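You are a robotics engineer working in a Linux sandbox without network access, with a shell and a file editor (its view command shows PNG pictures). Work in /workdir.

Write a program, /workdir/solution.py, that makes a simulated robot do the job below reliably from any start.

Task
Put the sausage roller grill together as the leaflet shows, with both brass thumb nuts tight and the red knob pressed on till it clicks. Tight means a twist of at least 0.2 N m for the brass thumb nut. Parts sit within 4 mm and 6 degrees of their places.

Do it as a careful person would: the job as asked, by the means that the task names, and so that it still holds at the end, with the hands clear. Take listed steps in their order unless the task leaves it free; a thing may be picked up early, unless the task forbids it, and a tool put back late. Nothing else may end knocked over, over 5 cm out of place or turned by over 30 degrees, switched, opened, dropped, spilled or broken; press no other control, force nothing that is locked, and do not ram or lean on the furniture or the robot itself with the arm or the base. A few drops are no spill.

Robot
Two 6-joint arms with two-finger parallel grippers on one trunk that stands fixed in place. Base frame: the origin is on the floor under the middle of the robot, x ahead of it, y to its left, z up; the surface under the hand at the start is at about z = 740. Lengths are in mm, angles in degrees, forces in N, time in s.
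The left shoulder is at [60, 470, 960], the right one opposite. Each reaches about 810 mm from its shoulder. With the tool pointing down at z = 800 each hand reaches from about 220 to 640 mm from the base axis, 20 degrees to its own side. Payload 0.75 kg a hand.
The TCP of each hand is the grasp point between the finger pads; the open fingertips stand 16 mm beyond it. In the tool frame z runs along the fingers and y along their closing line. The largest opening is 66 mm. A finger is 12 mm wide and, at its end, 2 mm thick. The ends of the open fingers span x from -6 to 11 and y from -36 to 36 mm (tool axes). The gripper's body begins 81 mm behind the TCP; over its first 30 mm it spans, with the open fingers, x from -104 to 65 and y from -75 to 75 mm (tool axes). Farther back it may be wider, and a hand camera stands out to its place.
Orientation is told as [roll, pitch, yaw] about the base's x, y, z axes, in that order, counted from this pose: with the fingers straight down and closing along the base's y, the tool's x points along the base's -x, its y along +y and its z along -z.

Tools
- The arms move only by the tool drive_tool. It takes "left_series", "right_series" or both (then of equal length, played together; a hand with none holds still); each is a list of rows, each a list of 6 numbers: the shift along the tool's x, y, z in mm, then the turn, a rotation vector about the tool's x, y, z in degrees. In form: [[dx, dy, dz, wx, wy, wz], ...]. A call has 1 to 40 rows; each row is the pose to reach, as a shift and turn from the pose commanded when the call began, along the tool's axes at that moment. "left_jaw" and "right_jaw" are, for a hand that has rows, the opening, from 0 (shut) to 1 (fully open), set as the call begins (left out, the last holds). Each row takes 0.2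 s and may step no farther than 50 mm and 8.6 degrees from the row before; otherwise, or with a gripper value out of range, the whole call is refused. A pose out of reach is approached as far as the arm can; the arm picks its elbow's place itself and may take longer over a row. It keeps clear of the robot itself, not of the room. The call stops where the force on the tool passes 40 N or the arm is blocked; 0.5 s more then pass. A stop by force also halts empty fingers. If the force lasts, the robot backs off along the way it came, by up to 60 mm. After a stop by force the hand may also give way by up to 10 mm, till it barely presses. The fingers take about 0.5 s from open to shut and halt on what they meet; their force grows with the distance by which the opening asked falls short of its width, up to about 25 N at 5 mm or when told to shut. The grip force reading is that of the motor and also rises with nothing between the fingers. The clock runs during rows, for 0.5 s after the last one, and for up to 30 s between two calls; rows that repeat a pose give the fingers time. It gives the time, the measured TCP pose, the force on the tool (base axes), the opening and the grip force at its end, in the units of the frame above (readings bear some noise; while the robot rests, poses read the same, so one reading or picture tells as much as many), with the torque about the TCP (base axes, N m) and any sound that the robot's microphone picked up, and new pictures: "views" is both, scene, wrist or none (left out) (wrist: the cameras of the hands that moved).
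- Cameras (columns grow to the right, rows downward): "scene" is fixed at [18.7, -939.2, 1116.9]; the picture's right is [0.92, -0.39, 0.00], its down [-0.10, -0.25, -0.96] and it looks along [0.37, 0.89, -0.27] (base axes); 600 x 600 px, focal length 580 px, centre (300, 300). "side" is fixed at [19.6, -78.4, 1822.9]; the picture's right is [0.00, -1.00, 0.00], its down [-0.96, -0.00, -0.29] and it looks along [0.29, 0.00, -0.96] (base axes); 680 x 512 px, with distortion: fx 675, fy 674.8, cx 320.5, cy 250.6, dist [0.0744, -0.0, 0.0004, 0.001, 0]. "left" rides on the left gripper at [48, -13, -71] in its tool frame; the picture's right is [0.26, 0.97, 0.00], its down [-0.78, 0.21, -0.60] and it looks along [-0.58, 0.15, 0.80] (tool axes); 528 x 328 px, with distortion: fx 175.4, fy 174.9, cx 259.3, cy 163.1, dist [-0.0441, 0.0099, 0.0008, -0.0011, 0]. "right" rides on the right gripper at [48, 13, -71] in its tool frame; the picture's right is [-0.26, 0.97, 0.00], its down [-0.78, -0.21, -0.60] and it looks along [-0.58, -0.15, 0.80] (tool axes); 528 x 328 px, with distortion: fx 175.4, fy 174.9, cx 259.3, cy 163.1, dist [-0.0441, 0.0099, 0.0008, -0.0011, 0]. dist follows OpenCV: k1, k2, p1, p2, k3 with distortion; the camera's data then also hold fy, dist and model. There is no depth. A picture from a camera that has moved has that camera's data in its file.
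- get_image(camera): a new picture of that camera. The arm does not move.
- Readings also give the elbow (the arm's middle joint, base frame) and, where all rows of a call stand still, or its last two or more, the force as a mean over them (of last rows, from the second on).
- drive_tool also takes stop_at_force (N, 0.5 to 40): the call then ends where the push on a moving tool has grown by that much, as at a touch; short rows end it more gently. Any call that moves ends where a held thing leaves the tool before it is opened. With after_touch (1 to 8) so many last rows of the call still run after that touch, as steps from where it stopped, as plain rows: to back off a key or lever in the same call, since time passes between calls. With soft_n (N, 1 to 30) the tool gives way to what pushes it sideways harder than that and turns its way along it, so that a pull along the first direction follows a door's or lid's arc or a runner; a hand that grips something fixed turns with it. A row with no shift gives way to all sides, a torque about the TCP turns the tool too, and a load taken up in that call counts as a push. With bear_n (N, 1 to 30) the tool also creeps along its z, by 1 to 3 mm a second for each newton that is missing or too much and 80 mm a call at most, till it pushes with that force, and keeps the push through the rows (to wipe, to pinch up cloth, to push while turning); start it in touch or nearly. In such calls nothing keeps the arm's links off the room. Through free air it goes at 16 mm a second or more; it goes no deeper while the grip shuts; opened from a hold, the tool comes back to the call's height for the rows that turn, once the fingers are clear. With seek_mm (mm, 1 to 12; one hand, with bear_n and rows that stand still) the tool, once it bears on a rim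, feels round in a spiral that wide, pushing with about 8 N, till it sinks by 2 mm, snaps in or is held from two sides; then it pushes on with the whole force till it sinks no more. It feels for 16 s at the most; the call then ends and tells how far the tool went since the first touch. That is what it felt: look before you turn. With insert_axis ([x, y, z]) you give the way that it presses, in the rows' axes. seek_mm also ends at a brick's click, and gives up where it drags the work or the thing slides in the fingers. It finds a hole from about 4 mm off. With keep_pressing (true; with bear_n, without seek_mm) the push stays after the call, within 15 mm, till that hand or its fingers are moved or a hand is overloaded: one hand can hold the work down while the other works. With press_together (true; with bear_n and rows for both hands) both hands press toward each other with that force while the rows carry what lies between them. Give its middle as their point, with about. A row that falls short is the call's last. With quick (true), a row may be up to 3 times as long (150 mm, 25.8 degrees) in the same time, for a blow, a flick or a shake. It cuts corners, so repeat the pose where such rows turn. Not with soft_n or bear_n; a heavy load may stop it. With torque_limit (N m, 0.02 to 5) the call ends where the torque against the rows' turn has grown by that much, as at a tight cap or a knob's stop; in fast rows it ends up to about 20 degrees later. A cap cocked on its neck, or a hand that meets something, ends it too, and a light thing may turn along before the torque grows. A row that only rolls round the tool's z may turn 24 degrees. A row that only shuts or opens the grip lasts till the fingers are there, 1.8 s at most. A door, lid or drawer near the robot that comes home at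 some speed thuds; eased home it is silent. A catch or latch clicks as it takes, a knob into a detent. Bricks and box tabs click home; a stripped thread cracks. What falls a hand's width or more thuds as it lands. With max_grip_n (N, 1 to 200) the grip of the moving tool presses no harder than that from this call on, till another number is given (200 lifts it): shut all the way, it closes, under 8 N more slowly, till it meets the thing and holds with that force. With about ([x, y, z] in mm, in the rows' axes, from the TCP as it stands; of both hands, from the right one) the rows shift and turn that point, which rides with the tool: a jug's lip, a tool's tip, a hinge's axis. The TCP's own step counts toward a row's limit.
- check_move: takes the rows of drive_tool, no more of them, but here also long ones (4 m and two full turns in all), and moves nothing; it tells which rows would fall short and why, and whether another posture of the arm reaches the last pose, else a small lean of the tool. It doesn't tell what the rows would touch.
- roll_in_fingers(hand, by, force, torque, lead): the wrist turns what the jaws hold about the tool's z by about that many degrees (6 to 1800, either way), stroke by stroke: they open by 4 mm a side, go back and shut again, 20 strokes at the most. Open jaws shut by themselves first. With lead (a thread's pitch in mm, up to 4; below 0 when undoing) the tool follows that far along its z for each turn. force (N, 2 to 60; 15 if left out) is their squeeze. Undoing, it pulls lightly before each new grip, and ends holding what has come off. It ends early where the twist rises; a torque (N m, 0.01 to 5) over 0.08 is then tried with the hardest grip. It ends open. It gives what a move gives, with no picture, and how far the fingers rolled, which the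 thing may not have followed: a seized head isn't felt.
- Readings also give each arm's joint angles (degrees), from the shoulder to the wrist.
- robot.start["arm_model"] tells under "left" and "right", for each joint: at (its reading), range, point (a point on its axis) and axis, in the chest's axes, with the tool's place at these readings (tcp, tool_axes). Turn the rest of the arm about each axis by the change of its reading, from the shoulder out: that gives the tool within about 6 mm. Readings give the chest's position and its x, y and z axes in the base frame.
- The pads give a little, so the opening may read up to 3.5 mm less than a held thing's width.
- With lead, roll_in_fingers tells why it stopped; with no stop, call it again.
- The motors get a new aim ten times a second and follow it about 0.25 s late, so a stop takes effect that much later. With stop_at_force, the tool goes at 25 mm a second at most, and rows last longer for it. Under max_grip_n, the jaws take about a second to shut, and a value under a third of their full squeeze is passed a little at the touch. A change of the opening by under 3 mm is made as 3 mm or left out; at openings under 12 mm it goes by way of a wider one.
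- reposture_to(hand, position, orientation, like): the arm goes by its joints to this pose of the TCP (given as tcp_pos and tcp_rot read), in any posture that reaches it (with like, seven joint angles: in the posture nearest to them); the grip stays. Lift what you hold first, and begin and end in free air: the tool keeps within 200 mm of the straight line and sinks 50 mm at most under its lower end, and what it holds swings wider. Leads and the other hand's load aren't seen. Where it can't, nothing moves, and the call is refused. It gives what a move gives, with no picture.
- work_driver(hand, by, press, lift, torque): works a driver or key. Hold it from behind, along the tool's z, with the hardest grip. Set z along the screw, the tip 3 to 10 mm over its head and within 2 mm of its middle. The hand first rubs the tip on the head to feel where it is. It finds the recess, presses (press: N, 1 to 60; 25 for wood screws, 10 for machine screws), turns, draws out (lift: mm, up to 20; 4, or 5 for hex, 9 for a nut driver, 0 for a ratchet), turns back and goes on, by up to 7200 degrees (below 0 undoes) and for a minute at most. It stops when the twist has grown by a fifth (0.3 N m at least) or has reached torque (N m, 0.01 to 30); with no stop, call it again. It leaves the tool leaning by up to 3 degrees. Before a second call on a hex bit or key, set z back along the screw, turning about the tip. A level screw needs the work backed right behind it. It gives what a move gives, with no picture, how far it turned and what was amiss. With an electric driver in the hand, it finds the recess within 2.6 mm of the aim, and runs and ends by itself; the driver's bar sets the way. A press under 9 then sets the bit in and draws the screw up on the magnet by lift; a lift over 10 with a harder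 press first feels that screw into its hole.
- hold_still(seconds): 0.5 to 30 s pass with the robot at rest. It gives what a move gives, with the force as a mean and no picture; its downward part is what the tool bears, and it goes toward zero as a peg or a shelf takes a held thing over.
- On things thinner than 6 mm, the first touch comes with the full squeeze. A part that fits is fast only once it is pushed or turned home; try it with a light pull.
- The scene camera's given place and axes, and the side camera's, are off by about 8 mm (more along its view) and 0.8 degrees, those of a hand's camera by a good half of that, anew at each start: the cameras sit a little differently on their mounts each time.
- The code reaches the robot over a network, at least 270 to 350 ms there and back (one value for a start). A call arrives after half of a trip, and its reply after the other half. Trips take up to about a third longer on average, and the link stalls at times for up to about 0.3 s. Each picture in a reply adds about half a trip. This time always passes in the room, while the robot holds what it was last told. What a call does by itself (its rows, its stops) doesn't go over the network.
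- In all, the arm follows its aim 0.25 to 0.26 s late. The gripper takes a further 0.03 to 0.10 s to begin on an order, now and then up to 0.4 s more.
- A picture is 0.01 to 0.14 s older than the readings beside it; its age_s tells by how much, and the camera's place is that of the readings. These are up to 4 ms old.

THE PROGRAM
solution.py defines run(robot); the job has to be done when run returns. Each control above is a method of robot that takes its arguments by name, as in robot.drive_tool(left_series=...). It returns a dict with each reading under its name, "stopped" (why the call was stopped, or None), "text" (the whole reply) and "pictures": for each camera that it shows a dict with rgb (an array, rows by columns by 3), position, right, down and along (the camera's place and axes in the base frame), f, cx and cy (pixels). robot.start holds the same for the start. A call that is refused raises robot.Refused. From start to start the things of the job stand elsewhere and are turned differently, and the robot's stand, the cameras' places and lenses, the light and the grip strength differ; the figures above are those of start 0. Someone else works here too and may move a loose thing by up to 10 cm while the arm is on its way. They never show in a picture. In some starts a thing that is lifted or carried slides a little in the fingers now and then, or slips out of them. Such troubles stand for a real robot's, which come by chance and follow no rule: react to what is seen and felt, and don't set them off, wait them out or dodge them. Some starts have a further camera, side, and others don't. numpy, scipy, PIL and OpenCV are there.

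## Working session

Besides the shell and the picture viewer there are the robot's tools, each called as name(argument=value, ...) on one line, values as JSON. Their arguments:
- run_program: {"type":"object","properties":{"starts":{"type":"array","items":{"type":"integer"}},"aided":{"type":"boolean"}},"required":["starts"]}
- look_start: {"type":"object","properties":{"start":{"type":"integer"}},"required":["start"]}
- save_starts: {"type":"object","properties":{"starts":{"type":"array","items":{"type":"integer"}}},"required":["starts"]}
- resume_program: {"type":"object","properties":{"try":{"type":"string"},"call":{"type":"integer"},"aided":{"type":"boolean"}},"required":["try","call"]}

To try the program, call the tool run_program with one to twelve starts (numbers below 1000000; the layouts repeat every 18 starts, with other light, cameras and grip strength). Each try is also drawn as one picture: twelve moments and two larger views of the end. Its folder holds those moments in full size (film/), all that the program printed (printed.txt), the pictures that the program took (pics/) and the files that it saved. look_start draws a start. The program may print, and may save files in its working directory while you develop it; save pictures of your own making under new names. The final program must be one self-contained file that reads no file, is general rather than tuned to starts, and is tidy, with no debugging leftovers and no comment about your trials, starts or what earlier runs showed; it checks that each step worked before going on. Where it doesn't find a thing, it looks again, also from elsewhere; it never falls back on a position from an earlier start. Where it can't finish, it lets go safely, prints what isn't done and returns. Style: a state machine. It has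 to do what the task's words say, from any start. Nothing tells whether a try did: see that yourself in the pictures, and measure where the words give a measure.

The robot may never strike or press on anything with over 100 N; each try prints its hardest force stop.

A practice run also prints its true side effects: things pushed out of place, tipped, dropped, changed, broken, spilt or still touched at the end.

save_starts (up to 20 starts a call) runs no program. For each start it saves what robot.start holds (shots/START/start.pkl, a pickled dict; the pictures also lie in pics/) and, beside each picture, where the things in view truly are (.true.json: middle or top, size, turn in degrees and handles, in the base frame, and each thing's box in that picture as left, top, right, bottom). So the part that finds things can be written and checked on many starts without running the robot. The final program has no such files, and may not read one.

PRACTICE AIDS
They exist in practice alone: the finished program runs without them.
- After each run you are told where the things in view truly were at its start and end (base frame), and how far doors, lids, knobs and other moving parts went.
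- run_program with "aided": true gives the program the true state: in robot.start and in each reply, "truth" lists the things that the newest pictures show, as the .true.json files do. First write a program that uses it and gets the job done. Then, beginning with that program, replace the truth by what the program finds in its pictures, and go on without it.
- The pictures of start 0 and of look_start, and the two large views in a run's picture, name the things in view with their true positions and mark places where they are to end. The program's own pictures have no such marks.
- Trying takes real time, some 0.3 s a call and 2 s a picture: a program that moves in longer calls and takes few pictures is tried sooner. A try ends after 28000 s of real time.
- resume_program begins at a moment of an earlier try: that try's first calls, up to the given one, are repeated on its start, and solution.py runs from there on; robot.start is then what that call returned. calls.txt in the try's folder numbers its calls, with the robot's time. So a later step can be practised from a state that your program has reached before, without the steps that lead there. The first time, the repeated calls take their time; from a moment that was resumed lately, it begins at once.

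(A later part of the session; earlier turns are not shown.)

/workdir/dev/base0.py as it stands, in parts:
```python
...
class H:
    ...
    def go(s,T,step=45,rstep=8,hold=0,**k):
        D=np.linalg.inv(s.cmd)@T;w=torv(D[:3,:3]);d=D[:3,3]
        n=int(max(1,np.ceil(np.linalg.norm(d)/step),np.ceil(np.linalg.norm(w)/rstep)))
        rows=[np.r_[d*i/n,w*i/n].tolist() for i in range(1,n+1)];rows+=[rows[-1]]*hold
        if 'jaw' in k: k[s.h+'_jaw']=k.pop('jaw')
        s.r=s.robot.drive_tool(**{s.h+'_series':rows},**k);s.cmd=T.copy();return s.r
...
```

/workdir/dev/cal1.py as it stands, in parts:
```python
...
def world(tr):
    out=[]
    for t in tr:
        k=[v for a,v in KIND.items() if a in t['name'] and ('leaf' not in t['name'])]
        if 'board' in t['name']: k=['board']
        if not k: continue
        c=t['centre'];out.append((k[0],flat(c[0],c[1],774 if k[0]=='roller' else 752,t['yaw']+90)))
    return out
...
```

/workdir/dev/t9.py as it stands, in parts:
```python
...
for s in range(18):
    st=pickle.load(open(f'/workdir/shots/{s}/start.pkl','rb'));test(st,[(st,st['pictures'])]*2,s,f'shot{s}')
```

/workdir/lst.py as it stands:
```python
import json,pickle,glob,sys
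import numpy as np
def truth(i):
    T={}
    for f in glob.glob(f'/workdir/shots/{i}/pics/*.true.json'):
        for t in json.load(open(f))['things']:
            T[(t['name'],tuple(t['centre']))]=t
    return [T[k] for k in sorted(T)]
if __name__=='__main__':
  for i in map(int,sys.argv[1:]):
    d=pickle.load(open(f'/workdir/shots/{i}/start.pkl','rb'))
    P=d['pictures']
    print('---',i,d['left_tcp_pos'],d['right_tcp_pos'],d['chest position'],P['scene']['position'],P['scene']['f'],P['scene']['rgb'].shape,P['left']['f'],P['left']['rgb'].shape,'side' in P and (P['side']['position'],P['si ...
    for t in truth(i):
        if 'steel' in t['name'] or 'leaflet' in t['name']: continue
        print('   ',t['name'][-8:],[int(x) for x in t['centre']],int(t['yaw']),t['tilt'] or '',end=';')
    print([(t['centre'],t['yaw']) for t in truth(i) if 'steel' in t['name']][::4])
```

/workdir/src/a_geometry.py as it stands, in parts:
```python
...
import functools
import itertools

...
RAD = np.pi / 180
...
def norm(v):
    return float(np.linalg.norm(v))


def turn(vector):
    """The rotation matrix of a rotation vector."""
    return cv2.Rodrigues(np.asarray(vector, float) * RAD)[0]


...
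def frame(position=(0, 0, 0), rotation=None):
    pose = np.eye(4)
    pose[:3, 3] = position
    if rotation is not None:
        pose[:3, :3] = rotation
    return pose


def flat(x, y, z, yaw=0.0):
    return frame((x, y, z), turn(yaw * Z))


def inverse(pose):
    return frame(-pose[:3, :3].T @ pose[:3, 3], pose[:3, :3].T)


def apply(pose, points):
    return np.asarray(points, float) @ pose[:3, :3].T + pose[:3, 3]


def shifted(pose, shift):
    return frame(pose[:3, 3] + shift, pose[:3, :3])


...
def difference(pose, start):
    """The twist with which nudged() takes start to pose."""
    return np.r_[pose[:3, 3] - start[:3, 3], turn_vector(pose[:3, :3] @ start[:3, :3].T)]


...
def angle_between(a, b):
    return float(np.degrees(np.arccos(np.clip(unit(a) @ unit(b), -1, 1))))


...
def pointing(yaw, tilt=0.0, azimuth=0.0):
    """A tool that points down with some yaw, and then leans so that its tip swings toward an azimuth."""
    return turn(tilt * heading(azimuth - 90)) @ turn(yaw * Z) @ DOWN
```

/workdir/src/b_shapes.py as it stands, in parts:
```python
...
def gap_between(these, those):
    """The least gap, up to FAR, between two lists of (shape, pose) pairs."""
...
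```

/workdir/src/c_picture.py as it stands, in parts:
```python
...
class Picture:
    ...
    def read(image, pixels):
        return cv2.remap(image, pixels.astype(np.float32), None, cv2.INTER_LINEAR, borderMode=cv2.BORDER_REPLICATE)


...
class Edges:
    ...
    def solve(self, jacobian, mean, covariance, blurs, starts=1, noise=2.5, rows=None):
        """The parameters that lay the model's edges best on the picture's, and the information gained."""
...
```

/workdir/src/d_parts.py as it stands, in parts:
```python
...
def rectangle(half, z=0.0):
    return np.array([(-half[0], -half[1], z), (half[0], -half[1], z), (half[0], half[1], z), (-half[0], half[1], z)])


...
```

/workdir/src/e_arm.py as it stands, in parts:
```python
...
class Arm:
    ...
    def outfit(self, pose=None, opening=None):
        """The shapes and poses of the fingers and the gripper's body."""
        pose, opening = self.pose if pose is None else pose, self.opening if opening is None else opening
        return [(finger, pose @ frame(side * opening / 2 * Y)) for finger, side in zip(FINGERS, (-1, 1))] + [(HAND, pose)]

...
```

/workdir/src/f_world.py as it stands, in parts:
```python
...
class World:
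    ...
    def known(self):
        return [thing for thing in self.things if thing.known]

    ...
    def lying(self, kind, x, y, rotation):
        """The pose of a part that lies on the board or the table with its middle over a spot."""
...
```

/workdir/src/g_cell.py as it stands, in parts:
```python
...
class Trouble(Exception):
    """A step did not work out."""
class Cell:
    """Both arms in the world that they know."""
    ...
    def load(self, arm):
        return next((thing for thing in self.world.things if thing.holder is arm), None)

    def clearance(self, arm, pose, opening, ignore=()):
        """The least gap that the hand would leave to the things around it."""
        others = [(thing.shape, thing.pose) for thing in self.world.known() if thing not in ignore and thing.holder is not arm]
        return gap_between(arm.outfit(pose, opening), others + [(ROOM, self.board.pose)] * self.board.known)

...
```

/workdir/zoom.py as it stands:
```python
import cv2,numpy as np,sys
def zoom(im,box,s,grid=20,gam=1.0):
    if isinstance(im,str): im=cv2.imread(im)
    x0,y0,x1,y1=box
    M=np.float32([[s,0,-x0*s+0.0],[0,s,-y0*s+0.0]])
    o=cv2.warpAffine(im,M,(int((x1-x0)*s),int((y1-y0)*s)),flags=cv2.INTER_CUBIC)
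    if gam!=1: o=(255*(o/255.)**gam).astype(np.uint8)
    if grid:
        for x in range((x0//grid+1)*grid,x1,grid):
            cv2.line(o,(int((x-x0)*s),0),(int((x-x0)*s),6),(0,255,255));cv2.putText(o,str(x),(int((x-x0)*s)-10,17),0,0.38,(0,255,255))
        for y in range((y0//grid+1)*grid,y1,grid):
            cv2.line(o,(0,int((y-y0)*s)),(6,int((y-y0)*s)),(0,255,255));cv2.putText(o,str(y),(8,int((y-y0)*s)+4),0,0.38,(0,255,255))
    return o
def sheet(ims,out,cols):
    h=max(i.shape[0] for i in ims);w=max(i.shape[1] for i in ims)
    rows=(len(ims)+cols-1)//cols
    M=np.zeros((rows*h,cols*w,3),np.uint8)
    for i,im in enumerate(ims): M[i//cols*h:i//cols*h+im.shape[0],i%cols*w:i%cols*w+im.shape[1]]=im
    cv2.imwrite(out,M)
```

```bash
cd /workdir; cat > src/h_plan.py <<'EOF'


# ---------------------------------------------------------------- choosing grips

Grip = collections.namedtuple("Grip", "pose width cost")
Stance = collections.namedtuple("Stance", "cost arm grip place", defaults=(np.inf, None, None, None))
STANDOFF, PICK_LIFT, PICK_SPARE = 45.0, 30.0, 14.0
by_cost = operator.itemgetter(0)


def grips_at(kind, point, closing, width, depth, leans, cost=0.0, pad=PAD_MIDDLE, signs=(1,)):
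    """Grips from above on a point of a part, leaning about the closing line, with the tips a depth below it."""
    for lean, sign in itertools.product(leans, signs):
        approach = turn(lean * closing) @ -Z
        rotation = np.c_[np.cross(sign * closing, approach), sign * closing, approach]
        beyond = min(depth, (depth - 5 * abs(np.sin(lean * RAD))) / max(np.cos(lean * RAD), 0.1))
        pose = frame(point - rotation @ (pad, 0, FINGERTIP - beyond), rotation)
        if gap_between([(HAND, pose)], [(SHAPES[kind], np.eye(4))]) > 5:
            yield Grip(pose, width, cost)


def pokes_at(point, azimuths, cost=0.0):
    """Ways to have the tips of the shut fingers at a point."""
    for yaw, (tilt, azimuth) in itertools.product(range(0, 360, 90), [(0, 0), *itertools.product(range(6, 49, 6), azimuths)]):
        rotation = pointing(yaw, tilt, azimuth)
        yield Grip(frame(point - rotation @ (PAD_MIDDLE + 1, 0, FINGERTIP), rotation), 0.0, cost)


def spins(axis, step):
    return [frame(rotation=turn(angle * axis)) for angle in range(0, 360, step)]


GRIPS = {"pan": [*grips_at("pan", np.array([-104.7, 0, 11]), X, 26.1, 7, range(-45, 46, 5), signs=(1, -1)),
                 *grips_at("pan", np.array([93, 0, 10.5]), X, 2.5, 6.5, range(-30, 31, 5), 2.0, signs=(1, -1))],
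         "roller": [grip for s in (0, -10, 10, -20, 20) for grip in
                    grips_at("roller", s * Y, X, 25, 7, range(-40, 41, 10), (s / 14) ** 2)],
         "bar": [grip for s in (0, -20, 20, -40, 40) for grip in
                 grips_at("bar", np.array([s, 0, 7]), Y, 15.4, 5.5, range(-50, 51, 10), (s / 25) ** 2)],
         "nut": [*grips_at("nut", 11.5 * Z, Y, 26, 7.5, range(-130, 131, 5), pad=0)],
         "knob": [*grips_at("knob", 15 * Z, Y, 35, 8, range(-130, 131, 5), pad=1),
                  *grips_at("knob", 18.5 * Z, Y, 35, 3.5, range(-30, 31, 3), 1.5, pad=2)]}
POKES = {"pan": [*pokes_at(np.array([-126, 0, 9]), range(0, 360, 45)), *pokes_at(np.array([80, 0, 8]), range(0, 360, 45), 0.5)],
         "knob": [*pokes_at((KNOB_HEIGHT + 3) * Z, (0,))]}
SYMMETRIES = {"pan": [np.eye(4)], "bar": spins(Z, 180), "nut": spins(Z, 15), "knob": spins(Z, 10),
              "roller": [flip @ spin for flip in spins(Z, 180) for spin in spins(Y, 10)]}


def gape(grip, spare):
    """The opening that leaves a part free; the gripper cannot go straight to a narrow one."""
    return max(grip.width + spare, 13.0) if grip.width else 0.0


def effort(arm, *poses, steepest=62):
    """How awkward the first pose is for an arm; infinite where it cannot take them all."""
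    wrist = poses[0][:3, 3] - HAND_LENGTH * poses[0][:3, 2] - arm.shoulder[:3, 3]
    if poses[0][2, 2] > -np.cos(steepest * RAD) or wrist @ wrist > (UPPER_ARM + FOREARM + 10) ** 2:
        return np.inf
    joints = np.array([arm.solve(pose) for pose in poses])
    margins = np.minimum(joints - JOINT_RANGE[:, 0], JOINT_RANGE[:, 1] - joints).min(0)
    if margins.min() < 4 or np.ptp(joints, axis=0).max() > 50:
        return np.inf
    return (angle_between(poses[0][:3, 2], -Z) / 22) ** 2 + (np.maximum(0, 20 - margins) ** 2).sum() / 100 + abs(joints[0, 5]) / 400


class Planner:
    """Finds the grips, and the changes of grip, that take a part from where it is to its place."""

    def __init__(self, cell, thing):
        self.cell, self.thing = cell, thing

    def offers(self, grips):
        return [Stance(grip.cost, arm, grip) for arm in self.cell.arms for grip in grips]

    def best(self, offers, pose, lift=PICK_LIFT, spare=PICK_SPARE):
        """Which arm and grip suit the part best at a pose, with room to lift it and to come and go."""
        ranked = []
        for (cost, arm, grip, _), symmetry in itertools.product(offers, SYMMETRIES[self.thing.kind]):
            tool = pose @ symmetry @ grip.pose
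            cost += effort(arm, tool, shifted(tool, lift * Z), shifted(tool, -STANDOFF * tool[:3, 2]))
            ranked.append(Stance(cost, arm, grip, pose @ symmetry))
        best = Stance()
        for cost, arm, grip, place in sorted(ranked, key=by_cost):
            if cost >= best.cost:
                break
            tool, opening = place @ grip.pose, gape(grip, spare)
            gap = self.cell.clearance(arm, tool, opening, [self.thing])
            cost += max(0, 5 - gap) ** 2 / 12
            ways = tool @ frame(-10 * Z), tool @ frame(-28 * Z), shifted(tool, lift / 2 * Z)
            if gap > -0.5 and cost < best.cost:
                if all(self.cell.clearance(arm, way, opening, [self.thing]) > min(gap, 3) - 1 for way in ways):
                    best = Stance(cost, arm, grip, place)
        return best

    def each(self, pose, weight, *room):
        """For each arm and grip that can have the part at a pose, the best stance."""
        found = (self.best([offer._replace(cost=0)], pose, *room) for offer in self.offers(GRIPS[self.thing.kind]))
        return [stance._replace(cost=weight * (stance.cost + stance.grip.cost)) for stance in found if stance.arm]

    def meeting(self, giver, taker):
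        """Poses of the part as each hand holds it, for passing it from one to the other in the air."""
        give, take = giver.grip, taker.grip
        apart = []
        for symmetry in SYMMETRIES[self.thing.kind]:
            other = symmetry @ take.pose
            if norm(apply(give.pose, 9 * Z) - apply(other, 9 * Z)) > 24 and give.pose[:3, 2] @ other[:3, 2] > -0.5:
                gap = gap_between(giver.arm.outfit(give.pose, give.width + 14), taker.arm.outfit(other, take.width + 24))
                if gap > 7:
                    apart.append((max(0, 14 - gap) / 5, symmetry))
        best = (np.inf, None, None)
        rolls = range(-60, 61, 15) if self.thing.kind == "roller" else (0,)
        for x, yaw, roll in itertools.product((340, 400), range(0, 360, 20), rolls if apart else ()):
            place = frame((x, 0, TRAVEL_FLOOR + 30), turn(yaw * Z) @ turn(roll * Y))
            held = place @ give.pose
            first = effort(giver.arm, held, held @ frame(-80 * Z), steepest=75)
            for cost, symmetry in apart if first < best[0] else ():
                tool = place @ symmetry @ take.pose
                if (apply(tool, -HAND_LENGTH * Z) - apply(held, -HAND_LENGTH * Z))[1] * taker.arm.side > 100:
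                    cost += first + effort(taker.arm, tool, tool @ frame(-80 * Z), steepest=75)
                    best = min(best, (cost, place, place @ symmetry), key=by_cost)
        return best[1:]

    def free_spots(self, arms):
        """Upright poses on the board, clear of everything else and well apart, the handiest for some arms first."""
        board, thing, taken = self.cell.board, self.thing, []
        others = [(other.shape, other.pose) for other in self.cell.world.known() if other not in (thing, board)]
        yaws = (0,) if thing.kind in ("nut", "knob") else (0, 90)
        spots = [flat(x, y, 0, yaw) for x in range(-144, 145, 12) for y in range(-414, 415, 23) for yaw in yaws]
        corners = rectangle(thing.shape.high[:2] + 6)
        spots = [board.pose @ spot for spot in spots if (np.abs(apply(spot, corners)[:, :2]) < BOARD_HALF).all()]
        spots.sort(key=lambda spot: 0.1 * norm(spot[:3, 3] - thing.position)
                   + sum(max(520, norm(spot[:3, 3] - arm.shoulder[:3, 3])) for arm in arms))
        for spot in spots:
            if all(norm(difference(spot, other)) > 35 for other in taken) and gap_between([(thing.shape, spot)], others) > 18:
                taken.append(spot)
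                yield spot

    def plan(self, goals, lift, spare):
        """The stance for picking the part up, and those that follow it, for the cheapest of some (cost, goal) pairs."""
        picks = self.each(self.thing.pose, 0.5)
        places = [place._replace(cost=place.cost + cost) for cost, goal in goals for place in self.each(goal, 1.5, lift, spare)]
        pairs = sorted(((pick.cost + place.cost, pick, place) for pick in picks for place in places), key=by_cost)
        best = next(((cost, [pick, place]) for cost, pick, place in pairs if pick.arm is place.arm and pick.grip is place.grip),
                    (np.inf, None))
        if pairs and best[0] > pairs[0][0] + 3 and self.thing.kind not in ("roller", "pan"):
            for spot in itertools.islice(self.free_spots([stance.arm for stance in pairs[0][1:]]), 6):
                down, up = (self.best([stance._replace(cost=2 * stance.cost) for stance in side], spot) for side in (picks, places))
                if down.arm and up.arm:
                    pick = next(pick for pick in picks if pick.arm is down.arm and pick.grip is down.grip)
                    best = min(best, ((down.cost + up.cost) / 2 + 3, [pick, down, None]), key=by_cost)
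        crossing = [pair for pair in pairs if pair[1].arm is not pair[2].arm and self.thing.kind not in ("nut", "knob")]
        for cost, pick, place in crossing[:300]:
            give, take = self.meeting(pick, place) if cost + 5 < best[0] else (None, None)
            if give is not None:
                best = cost + 5, [pick, pick._replace(place=give), place._replace(place=take), place]
        if best[1] is None:
            raise Trouble(f"no way was found to bring the {self.thing.kind} to its place")
        return best[1]

    def strokes(self, seat):
        """For screwing: the arm, the grip, and the angles about the stud between which that grip can turn."""
        runs, angles = [], np.arange(-360, 361, 6)
        for _, arm, grip, _ in self.offers([grip for grip in GRIPS["nut"] if grip.pose[2, 2] < -0.5]):
            tools = [seat @ flat(0, 0, 0, angle) @ grip.pose for angle in angles[:60]]
            free = [effort(arm, tool, shifted(tool, 9 * Z)) < np.inf and self.cell.clearance(arm, tool, 38, [self.thing]) > 1
                    for tool in tools]
            for fine, run in itertools.groupby(range(len(angles)), key=lambda index: free[index % 60]):
                run = angles[list(run)]
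                if fine:
                    runs.append((2 * angle_between(grip.pose[:3, 2], -Z) - np.ptp(run), arm, grip, run.max(), run.min()))
        if not runs:
            raise Trouble("the nut cannot be reached for screwing")
        return min(runs, key=by_cost)[1:]
EOF
sed -i 's/^import itertools$/import itertools\nimport operator/' src/a_geometry.py
cat > dev/t7.py <<'EOF'
# offline planning on true layouts
from env import *
from lst import truth
def fake(s):
    class R: start=pickle.load(open(f'/workdir/shots/{s}/start.pkl','rb'))
    C=Cell(R);W=C.world;tr=truth(s);used=set()
    for t in W.things:
        c=[x for x in tr if {'roller':'steel'}.get(t.kind,t.kind) in x['name'] and id(x) not in used][0];used.add(id(c))
        P=flat(*c['centre'][:2],752,c['yaw']+90)
        if t.kind=='pan': P=P@frame(11.8*X)
        if t.kind=='roller': P=P@frame(21.5*Z)
        if t.kind=='nut' and c['tilt']: P=W.lying('nut',*c['centre'][:2],turn({2:-60,3:-90,7:0,16:-90}[s]*Z)@turn(c['tilt']*X))
        W.put(t,P,np.ones(6))
    return C
def desc(st):
    if st is None: return '.'
    T=st.place@st.grip.pose
    return f"{st.arm.name[0]}{angle_between(T[:3,2],-Z):.0f}"
if __name__=='__main__':
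  for s in map(int,sys.argv[1:]):
    C=fake(s);W=C.world;B=C.body.pose;out=f'{s}:';t0=time.time()
    slots=sorted(SLOTS,key=lambda x:-x*np.sign(B[:2,0]@(1,.5)))
    jobs=[(W.all('pan')[0],[(0,(-2.5,32.5,46)),(2,(-30,32.5,46)),(3,(-60,32.5,46))],70,6)]+[(r,[(0,(x,32.5,83.5))],42,4) for r,x in zip(W.all('roller'),slots)]+[(b,[(0,(0,y,108))],32,8) for b,y in zip(W.all('bar'),WALLS)]+[(b,[(0,(-90,y,126))],14,8) for b,y in zip(W.all('nut'),WALLS)]+[(W.all('knob')[0],[(0,(-45.3,-95,63)),(2,(-45.3,-95,69))],18,7)]
    for t,gs,lift,spare in jobs:
        P=Planner(C,t)
        try:
            out+=f' {t.kind[:2]}:'
            for _ in range(3):
                pl=P.plan([(c,B@frame(g)) for c,g in gs],lift,spare);out+='>'.join(map(desc,pl))
                if pl[-1]: break
                W.put(t,pl[1].place,np.ones(6))
            if t.kind in('pan','knob'): out+=f'{(inverse(B)@pl[-1].place)[(0,2)[t.kind=="knob"],3]:+.0f}w{pl[-1].grip.width:.0f}c{pl[-1].grip.cost:.0f}'
        except Trouble: out+='NONE'
        g=gs[0][1]
        if t.kind in POKES: st=P.best(P.offers(POKES[t.kind]),B@frame(g),10,0);out+='!'+(desc(st) if st.arm else 'NONE')
        if t.kind=='nut': g=(*g[:2],118.5);a,gr,hi,lo=P.strokes(B@frame(g));out+=f'@{a.name[0]}{angle_between(gr.pose[:3,2],-Z):.0f}/{hi-lo}'
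        W.put(t,B@frame(g),np.ones(6))
    print(out,round(time.time()-t0),flush=True)
EOF
cd dev; export OMP_NUM_THREADS=1 OPENBLAS_NUM_THREADS=1; (timeout 560 python3 t7.py 0 1 3 5 9 > ../tmp/p1.txt 2>&1 &  timeout 560 python3 t7.py 10 11 14 17 16 > ../tmp/p2.txt 2>&1; wait); cat ../tmp/p1.txt ../tmp/p2.txt
```

```text
0: pa:r0>r0-30w2c2!l12 ro:l10>l14 ro:l30>l30 ro:l20>l48>r46>r14 ro:l20>l48>r46>r14 ro:l20>l48>r46>r14 ba:r0>r0 ba:r10>r10 nu:r10>r10@l0/330 nu:r30>r30@r45/102 kn:r0>r0+63w35c0!l0 36
1: pa:r5>r5-2w26c0!r0 ro:l20>l44 ro:l20>l36 ro:l20>l36 ro:l20>l28 ro:l22>l22 ba:r10>r10 ba:r0>r0>.r40>r40>l20>l20 nu:r0>r0@r0/330 nu:r20>r20@l0/324 kn:r0>r0+63w35c0!r0 32
3: pa:r0>r0-3w26c0!r0 ro:l20>l36 ro:l20>l28 ro:l10>l22 ro:l10>l22 ro:l14>l14 ba:r0>r0 ba:r10>r10>.r30>r30>l20>l20 nu:r55>r35@r0/330 nu:r15>r15@l0/330 kn:r0>r0+63w35c0!r0 41
5: pa:r0>r0-2w26c0!r0 ro:l20>l28 ro:l10>l22 ro:l10>l14 ro:l0>l20 ro:l0>l10 ba:r0>r0 ba:r0>r0>.r30>r30 nu:r0>r0@r0/330 nu:r10>r10@l0/330 kn:r0>r0+63w35c0!r0 41
9: pa:r10>r10-30w26c0!l6 ro:l20>l36 ro:l20>l28 ro:l10>l22 ro:l10>l22 ro:l20>l20 ba:r20>r20 ba:NONE nu:r0>r0@r0/324 nu:l25>l25@l0/330 kn:r0>r0+63w35c0!r0 31
10: pa:NONE!r0 ro:r41>r30 ro:l20>l48>r46>r14 ro:l10>l61>r60>r10 ro:l22>l48>r46>r14 ro:l36>l41 ba:r0>r0>.r30>r30 ba:r0>r0 nu:r40>r40@r50/78 nu:r10>r10@r15/150 kn:r0>r0>.l40>l40+63w35c0!l42 28
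11: pa:r0>r0-2w26c0!r0 ro:l0>l10 ro:l10>l46>r55>r10 ro:l20>l48>r46>r14 ro:l20>l48>r46>r14 ro:l20>l48>r46>r14 ba:r30>r30 ba:r0>r0 nu:r10>r10@r10/156 nu:r0>r0@r0/330 kn:r15>r15+69w35c2!r18 36
14: pa:r0>r0-2w26c0!r0 ro:l10>l14 ro:l10>l61>r60>r10 ro:l20>l48>r46>r14 ro:l20>l48>r46>r14 ro:l22>l48>r46>r14 ba:r30>r30 ba:r0>r0 nu:r5>r5@r0/330 nu:r0>r0@r0/324 kn:r15>r15+69w35c2!r18 33
17: pa:r20>r20-30w26c0!l0 ro:l10>l14 ro:l0>l10 ro:l0>l10 ro:l0>l10 ro:l0>l10 ba:r20>r20 ba:r0>r0>.l30>l30 nu:r5>r5@l0/330 nu:r0>r0>.l10>l10@l5/336 kn:r0>r0+63w35c0!r6 42
16: pa:r0>r0-2w26c0!r0 ro:r28>r22 ro:r44>r22 ro:l20>l48>r46>r14 ro:l22>l48>r46>r14 ro:l28>l48>r46>r14 ba:r0>r0 ba:r20>r20 nu:r44>r15@r0/330 nu:r10>r10@r0/330 kn:r0>r0+63w35c0!r0 26
```

```bash
cd /workdir/dev; export OMP_NUM_THREADS=1 OPENBLAS_NUM_THREADS=1; python3 - <<'EOF'
from t7 import *
C=fake(10);W=C.world;B=C.body.pose;t=W.all('pan')[0];P=Planner(C,t)
print(C.board.position,B[:3,3],t.position)
f=lambda l:[(desc(s),s.grip.width,round(s.cost,1)) for s in l]
print(f(P.each(t.pose,1)))
for x in (-2.5,-30,-60): print(x,f(P.each(B@frame((x,32.5,46)),1,70,6)))
g=[g for g in GRIPS['pan'] if g.width<5 and g.pose[2,2]<-.999]
for gr in g:
    T=t.pose@gr.pose;R=C.right
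    print(effort(R,T),R.solve(T),[(o.kind,round(gap_between(R.outfit(T,16.5),[(o.shape,o.pose)]),1)) for o in W.known() if o.kind!='roller'],gap_between(R.outfit(T,16.5),[(ROOM,C.board.pose)]))
EOF
cd ..; for i in 0 1 2 3 4 5 6 7 8 9 10 11 12 13 14 15 16 17; do python3 -c "
from lst import truth
T=truth($i);b=[t for t in T if 'board' in t['name']][0];l=[t for t in T if 'leaflet' in t['name']]
print($i,b['centre'],b['yaw'],[(t['centre'][0]-b['centre'][0],t['centre'][1]-b['centre'][1],t['size'],t['yaw'],t['tilt']) for t in l])"; done
```

```text
[ 509. -111.  752.] [533. -95. 752.] [ 560.8 -346.   752. ]
[('r30', 26.1, np.float64(2.3)), ('r25', 26.1, np.float64(1.8)), ('r20', 26.1, np.float64(1.3)), ('r15', 26.1, np.float64(0.9)), ('r10', 26.1, np.float64(0.6)), ('r10', 26.1, np.float64(0.4)), ('r5', 26.1, np.float64(0.4)), ('r5', 26.1, np.float64(0.3)), ('r0', 26.1, np.float64(0.4)), ('r0', 26.1, np.float64(0.3)), ('r5', 26.1, np.float64(0.4)), ('r5', 26.1, np.float64(0.3)), ('r10', 26.1, np.float64(0.5)), ('r10', 26.1, np.float64(0.5)), ('r15', 26.1, np.float64(0.7)), ('r15', 26.1, np.float64(0.8)), ('r20', 26.1, np.float64(1.0)), ('r20', 26.1, np.float64(1.2)), ('r25', 26.1, np.float64(1.5)), ('r25', 26.1, np.float64(1.7)), ('r30', 26.1, np.float64(2.0)), ('r30', 26.1, np.float64(2.3)), ('r35', 26.1, np.float64(2.7)), ('r35', 26.1, np.float64(3.0)), ('r40', 26.1, np.float64(3.4)), ('r40', 26.1, np.float64(3.8)), ('r45', 26.1, np.float64(6.0)), ('r45', 26.1, np.float64(4.7))]
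-2.5 []
-30 [('r20', 2.5, np.float64(5.0)), ('r15', 2.5, np.float64(3.9)), ('r15', 2.5, np.float64(2.8)), ('r10', 2.5, np.float64(2.4)), ('r10', 2.5, np.float64(2.6)), ('r5', 2.5, np.float64(2.2)), ('r5', 2.5, np.float64(2.5)), ('r0', 2.5, np.float64(2.2)), ('r0', 2.5, np.float64(2.4)), ('r5', 2.5, np.float64(2.3)), ('r5', 2.5, np.float64(2.5)), ('r10', 2.5, np.float64(2.9)), ('r10', 2.5, np.float64(2.9)), ('r15', 2.5, np.float64(7.4))]
-60 [('r30', 2.5, np.float64(4.7)), ('r25', 2.5, np.float64(4.8)), ('r25', 2.5, np.float64(3.6)), ('r20', 2.5, np.float64(3.1)), ('r20', 2.5, np.float64(3.2)), ('r15', 2.5, np.float64(2.7)), ('r15', 2.5, np.float64(2.8)), ('r10', 2.5, np.float64(2.4)), ('r10', 2.5, np.float64(2.6)), ('r5', 2.5, np.float64(2.3)), ('r5', 2.5, np.float64(2.5)), ('r0', 2.5, np.float64(2.3)), ('r0', 2.5, np.float64(2.5)), ('r5', 2.5, np.float64(3.1)), ('r5', 2.5, np.float64(2.9)), ('r10', 2.5, np.float64(6.4))]
inf [ 11.53  87.87 -87.92   0.    90.05 101.53] [('board', np.float64(4.0)), ('body', 30.0), ('cradle', 30.0), ('pan', np.float64(2.0)), ('bar', 30.0), ('bar', 30.0), ('knob', 30.0), ('nut', 30.0), ('nut', 30.0)] 5.468276940000038
inf [ 12.08  87.87 -87.92   0.    90.04 -77.92] [('board', np.float64(4.0)), ('body', np.float64(12.6)), ('cradle', 30.0), ('pan', np.float64(2.0)), ('bar', 30.0), ('bar', 30.0), ('knob', 30.0), ('nut', 30.0), ('nut', 30.0)] 5.468276940000038
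0 [410.0, -60.0, 746.0] -90.0 [(282.0, 46.0, [420.0, 193.0, 265.0], -88.0, 0)]
1 [510.0, -60.0, 746.0] -90.0 []
2 [460.0, -110.0, 746.0] -90.0 []
3 [456.0, -62.0, 746.0] -91.0 []
4 [451.0, -111.0, 746.0] -90.0 []
5 [410.0, -60.0, 746.0] -90.0 []
6 [460.0, -60.0, 746.0] -90.0 []
7 [510.0, -60.0, 746.0] -90.0 []
8 [458.0, -99.0, 746.0] -90.0 []
9 [510.0, -10.0, 746.0] -90.0 []
10 [509.0, -111.0, 746.0] -90.0 []
11 [460.0, -60.0, 746.0] -90.0 []
12 [403.0, -61.0, 746.0] -89.0 [(296.0, -53.0, [420.0, 193.0, 265.0], -93.0, 0)]
13 [442.0, -91.0, 746.0] -91.0 [(296.0, 31.0, [420.0, 193.0, 265.0], -94.0, 0)]
14 [460.0, -110.0, 746.0] -90.0 [(316.0, 37.0, [420.0, 193.0, 265.0], -93.0, 0)]
15 [460.0, -110.0, 746.0] -90.0 []
16 [510.0, -160.0, 746.0] -90.0 []
17 [447.0, 63.0, 746.0] -91.0 []
```

```bash
cd /workdir; python3 - <<'EOF'
import re
p='src/h_plan.py';s=open(p).read()
s=s.replace('''        yaws = (0,) if thing.kind in ("nut", "knob") else (0, 90)
''','''        yaws = range(0, 360 // len(SYMMETRIES[thing.kind]), 90)
''')
s=s.replace('''        corners = rectangle(thing.shape.high[:2] + 6)
''','''        corners = rectangle(thing.shape.high[:2] + 4)
''')
s=s.replace("gap_between([(thing.shape, spot)], others) > 18:","gap_between([(thing.shape, spot)], others) > 12:")
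s=s.replace('''self.thing.kind not in ("roller", "pan"):''','''self.thing.kind != "roller":''')
s=s.replace('''pairs[0][1:]]), 6):''','''pairs[0][1:]]), 8):''')
s=s.replace('''        crossing = [pair for pair in pairs if pair[1].arm is not pair[2].arm and self.thing.kind not in ("nut", "knob")]
        for cost, pick, place in crossing[:300]:
            give, take = self.meeting(pick, place) if cost + 5 < best[0] else (None, None)
            if give is not None:
                best = cost + 5, [pick, pick._replace(place=give), place._replace(place=take), place]
''','''        for cost, pick, place in pairs if self.thing.kind not in ("nut", "knob") else ():
            if cost + 5 < best[0] and pick.arm is not place.arm:
                give, take = self.meeting(pick, place)
                if give is not None:
                    best = cost + 5, [pick, pick._replace(place=give), place._replace(place=take), place]
''')
s=s.replace('''            if norm(apply(give.pose, 9 * Z) - apply(other, 9 * Z)) > 24 and give.pose[:3, 2] @ other[:3, 2] > -0.5:
''','''            tips, wrists = (norm(apply(give.pose, along * Z) - apply(other, along * Z)) for along in (9, -HAND_LENGTH))
            if tips > 24 and 190 < wrists < 400:
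''')
open(p,'w').write(s)
EOF
cd dev; export OMP_NUM_THREADS=1 OPENBLAS_NUM_THREADS=1; (timeout 560 python3 t7.py 9 2 4 6 7 > ../tmp/p1.txt 2>&1 &  timeout 560 python3 t7.py 10 8 12 13 15 > ../tmp/p2.txt 2>&1; wait); cat ../tmp/p1.txt ../tmp/p2.txt
```

```text
9: pa:r10>r10-30w26c0!l6 ro:l20>l36 ro:l20>l28 ro:l10>l22 ro:l10>l22 ro:l20>l20 ba:r20>r20 ba:r20>r20>l30>l30 nu:r0>r0@r0/324 nu:l25>l25@l0/330 kn:r0>r0+63w35c0!r0 29
2: pa:r0>r0-2w26c0!r0 ro:r36>r30 ro:l20>l36 ro:l20>l36 ro:l20>l28 ro:l22>l22 ba:r0>r0 ba:r20>r20 nu:r44>r10@r0/330 nu:r5>r5@l0/330 kn:r0>r0+63w35c0!r0 29
4: pa:r0>r0-2w26c0!r0 ro:r36>r30 ro:l20>l36 ro:l20>l36 ro:l20>l28 ro:l22>l22 ba:r0>r0 ba:r20>r20 nu:r0>r0@r0/330 nu:r5>r5@l0/330 kn:r0>r0+63w35c0!r0 31
6: pa:r0>r0-2w26c0!r0 ro:l20>l36 ro:l20>l28 ro:l20>l28 ro:l10>l22 ro:l14>l14 ba:r0>r0 ba:r0>r0>.l10>l10 nu:r5>r5@r0/324 nu:r15>r15@l0/324 kn:r0>r0+63w35c0!r0 38
7: pa:r5>r5-2w26c0!r0 ro:l20>l44 ro:l20>l36 ro:l20>l36 ro:l20>l28 ro:l22>l22 ba:r10>r10 ba:r20>r20>l30>l30 nu:r45>r45>.r0>r0@r0/330 nu:r20>r20@l0/324 kn:r0>r0+63w35c0!r0 32
10: pa:r5>r5>.r0>r0-30w2c2!r0 ro:r41>r30 ro:l20>l48>r46>r14 ro:l10>l61>r60>r10 ro:l22>l48>r46>r14 ro:l36>l41 ba:r0>r0>.r30>r30 ba:r0>r0 nu:r40>r40@r50/78 nu:r10>r10@r15/150 kn:r0>r0>.l40>l40+63w35c0!l42 30
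8: pa:r0>r0-2w26c0!r0 ro:r41>r30 ro:l20>l36 ro:l20>l28 ro:l20>l28 ro:l14>l22 ba:r0>r0 ba:r20>r20 nu:r0>r0@r0/330 nu:r10>r10@l0/324 kn:r0>r0+63w35c0!r0 32
12: pa:r0>r0-3w26c0!r0 ro:l22>l22 ro:l10>l22 ro:l10>l14 ro:l0>l20 ro:l0>l10 ba:r0>r0 ba:r30>r30 nu:r0>r0@r0/330 nu:r10>r10@l0/330 kn:r0>r0+63w35c0!r0 38
13: pa:r0>r0-3w26c0!r0 ro:l20>l36 ro:l20>l36 ro:l20>l28 ro:l10>l22 ro:l14>l22 ba:r0>r0 ba:r20>r20 nu:r0>r0@r0/324 nu:r10>r10@l0/324 kn:r0>r0+63w35c0!r0 36
15: pa:r0>r0-2w26c0!r0 ro:r36>r30 ro:l20>l36 ro:l20>l36 ro:l20>l28 ro:l22>l22 ba:r0>r0 ba:r20>r20 nu:r0>r0@r0/330 nu:r5>r5@l0/330 kn:r0>r0+63w35c0!r0 32
```

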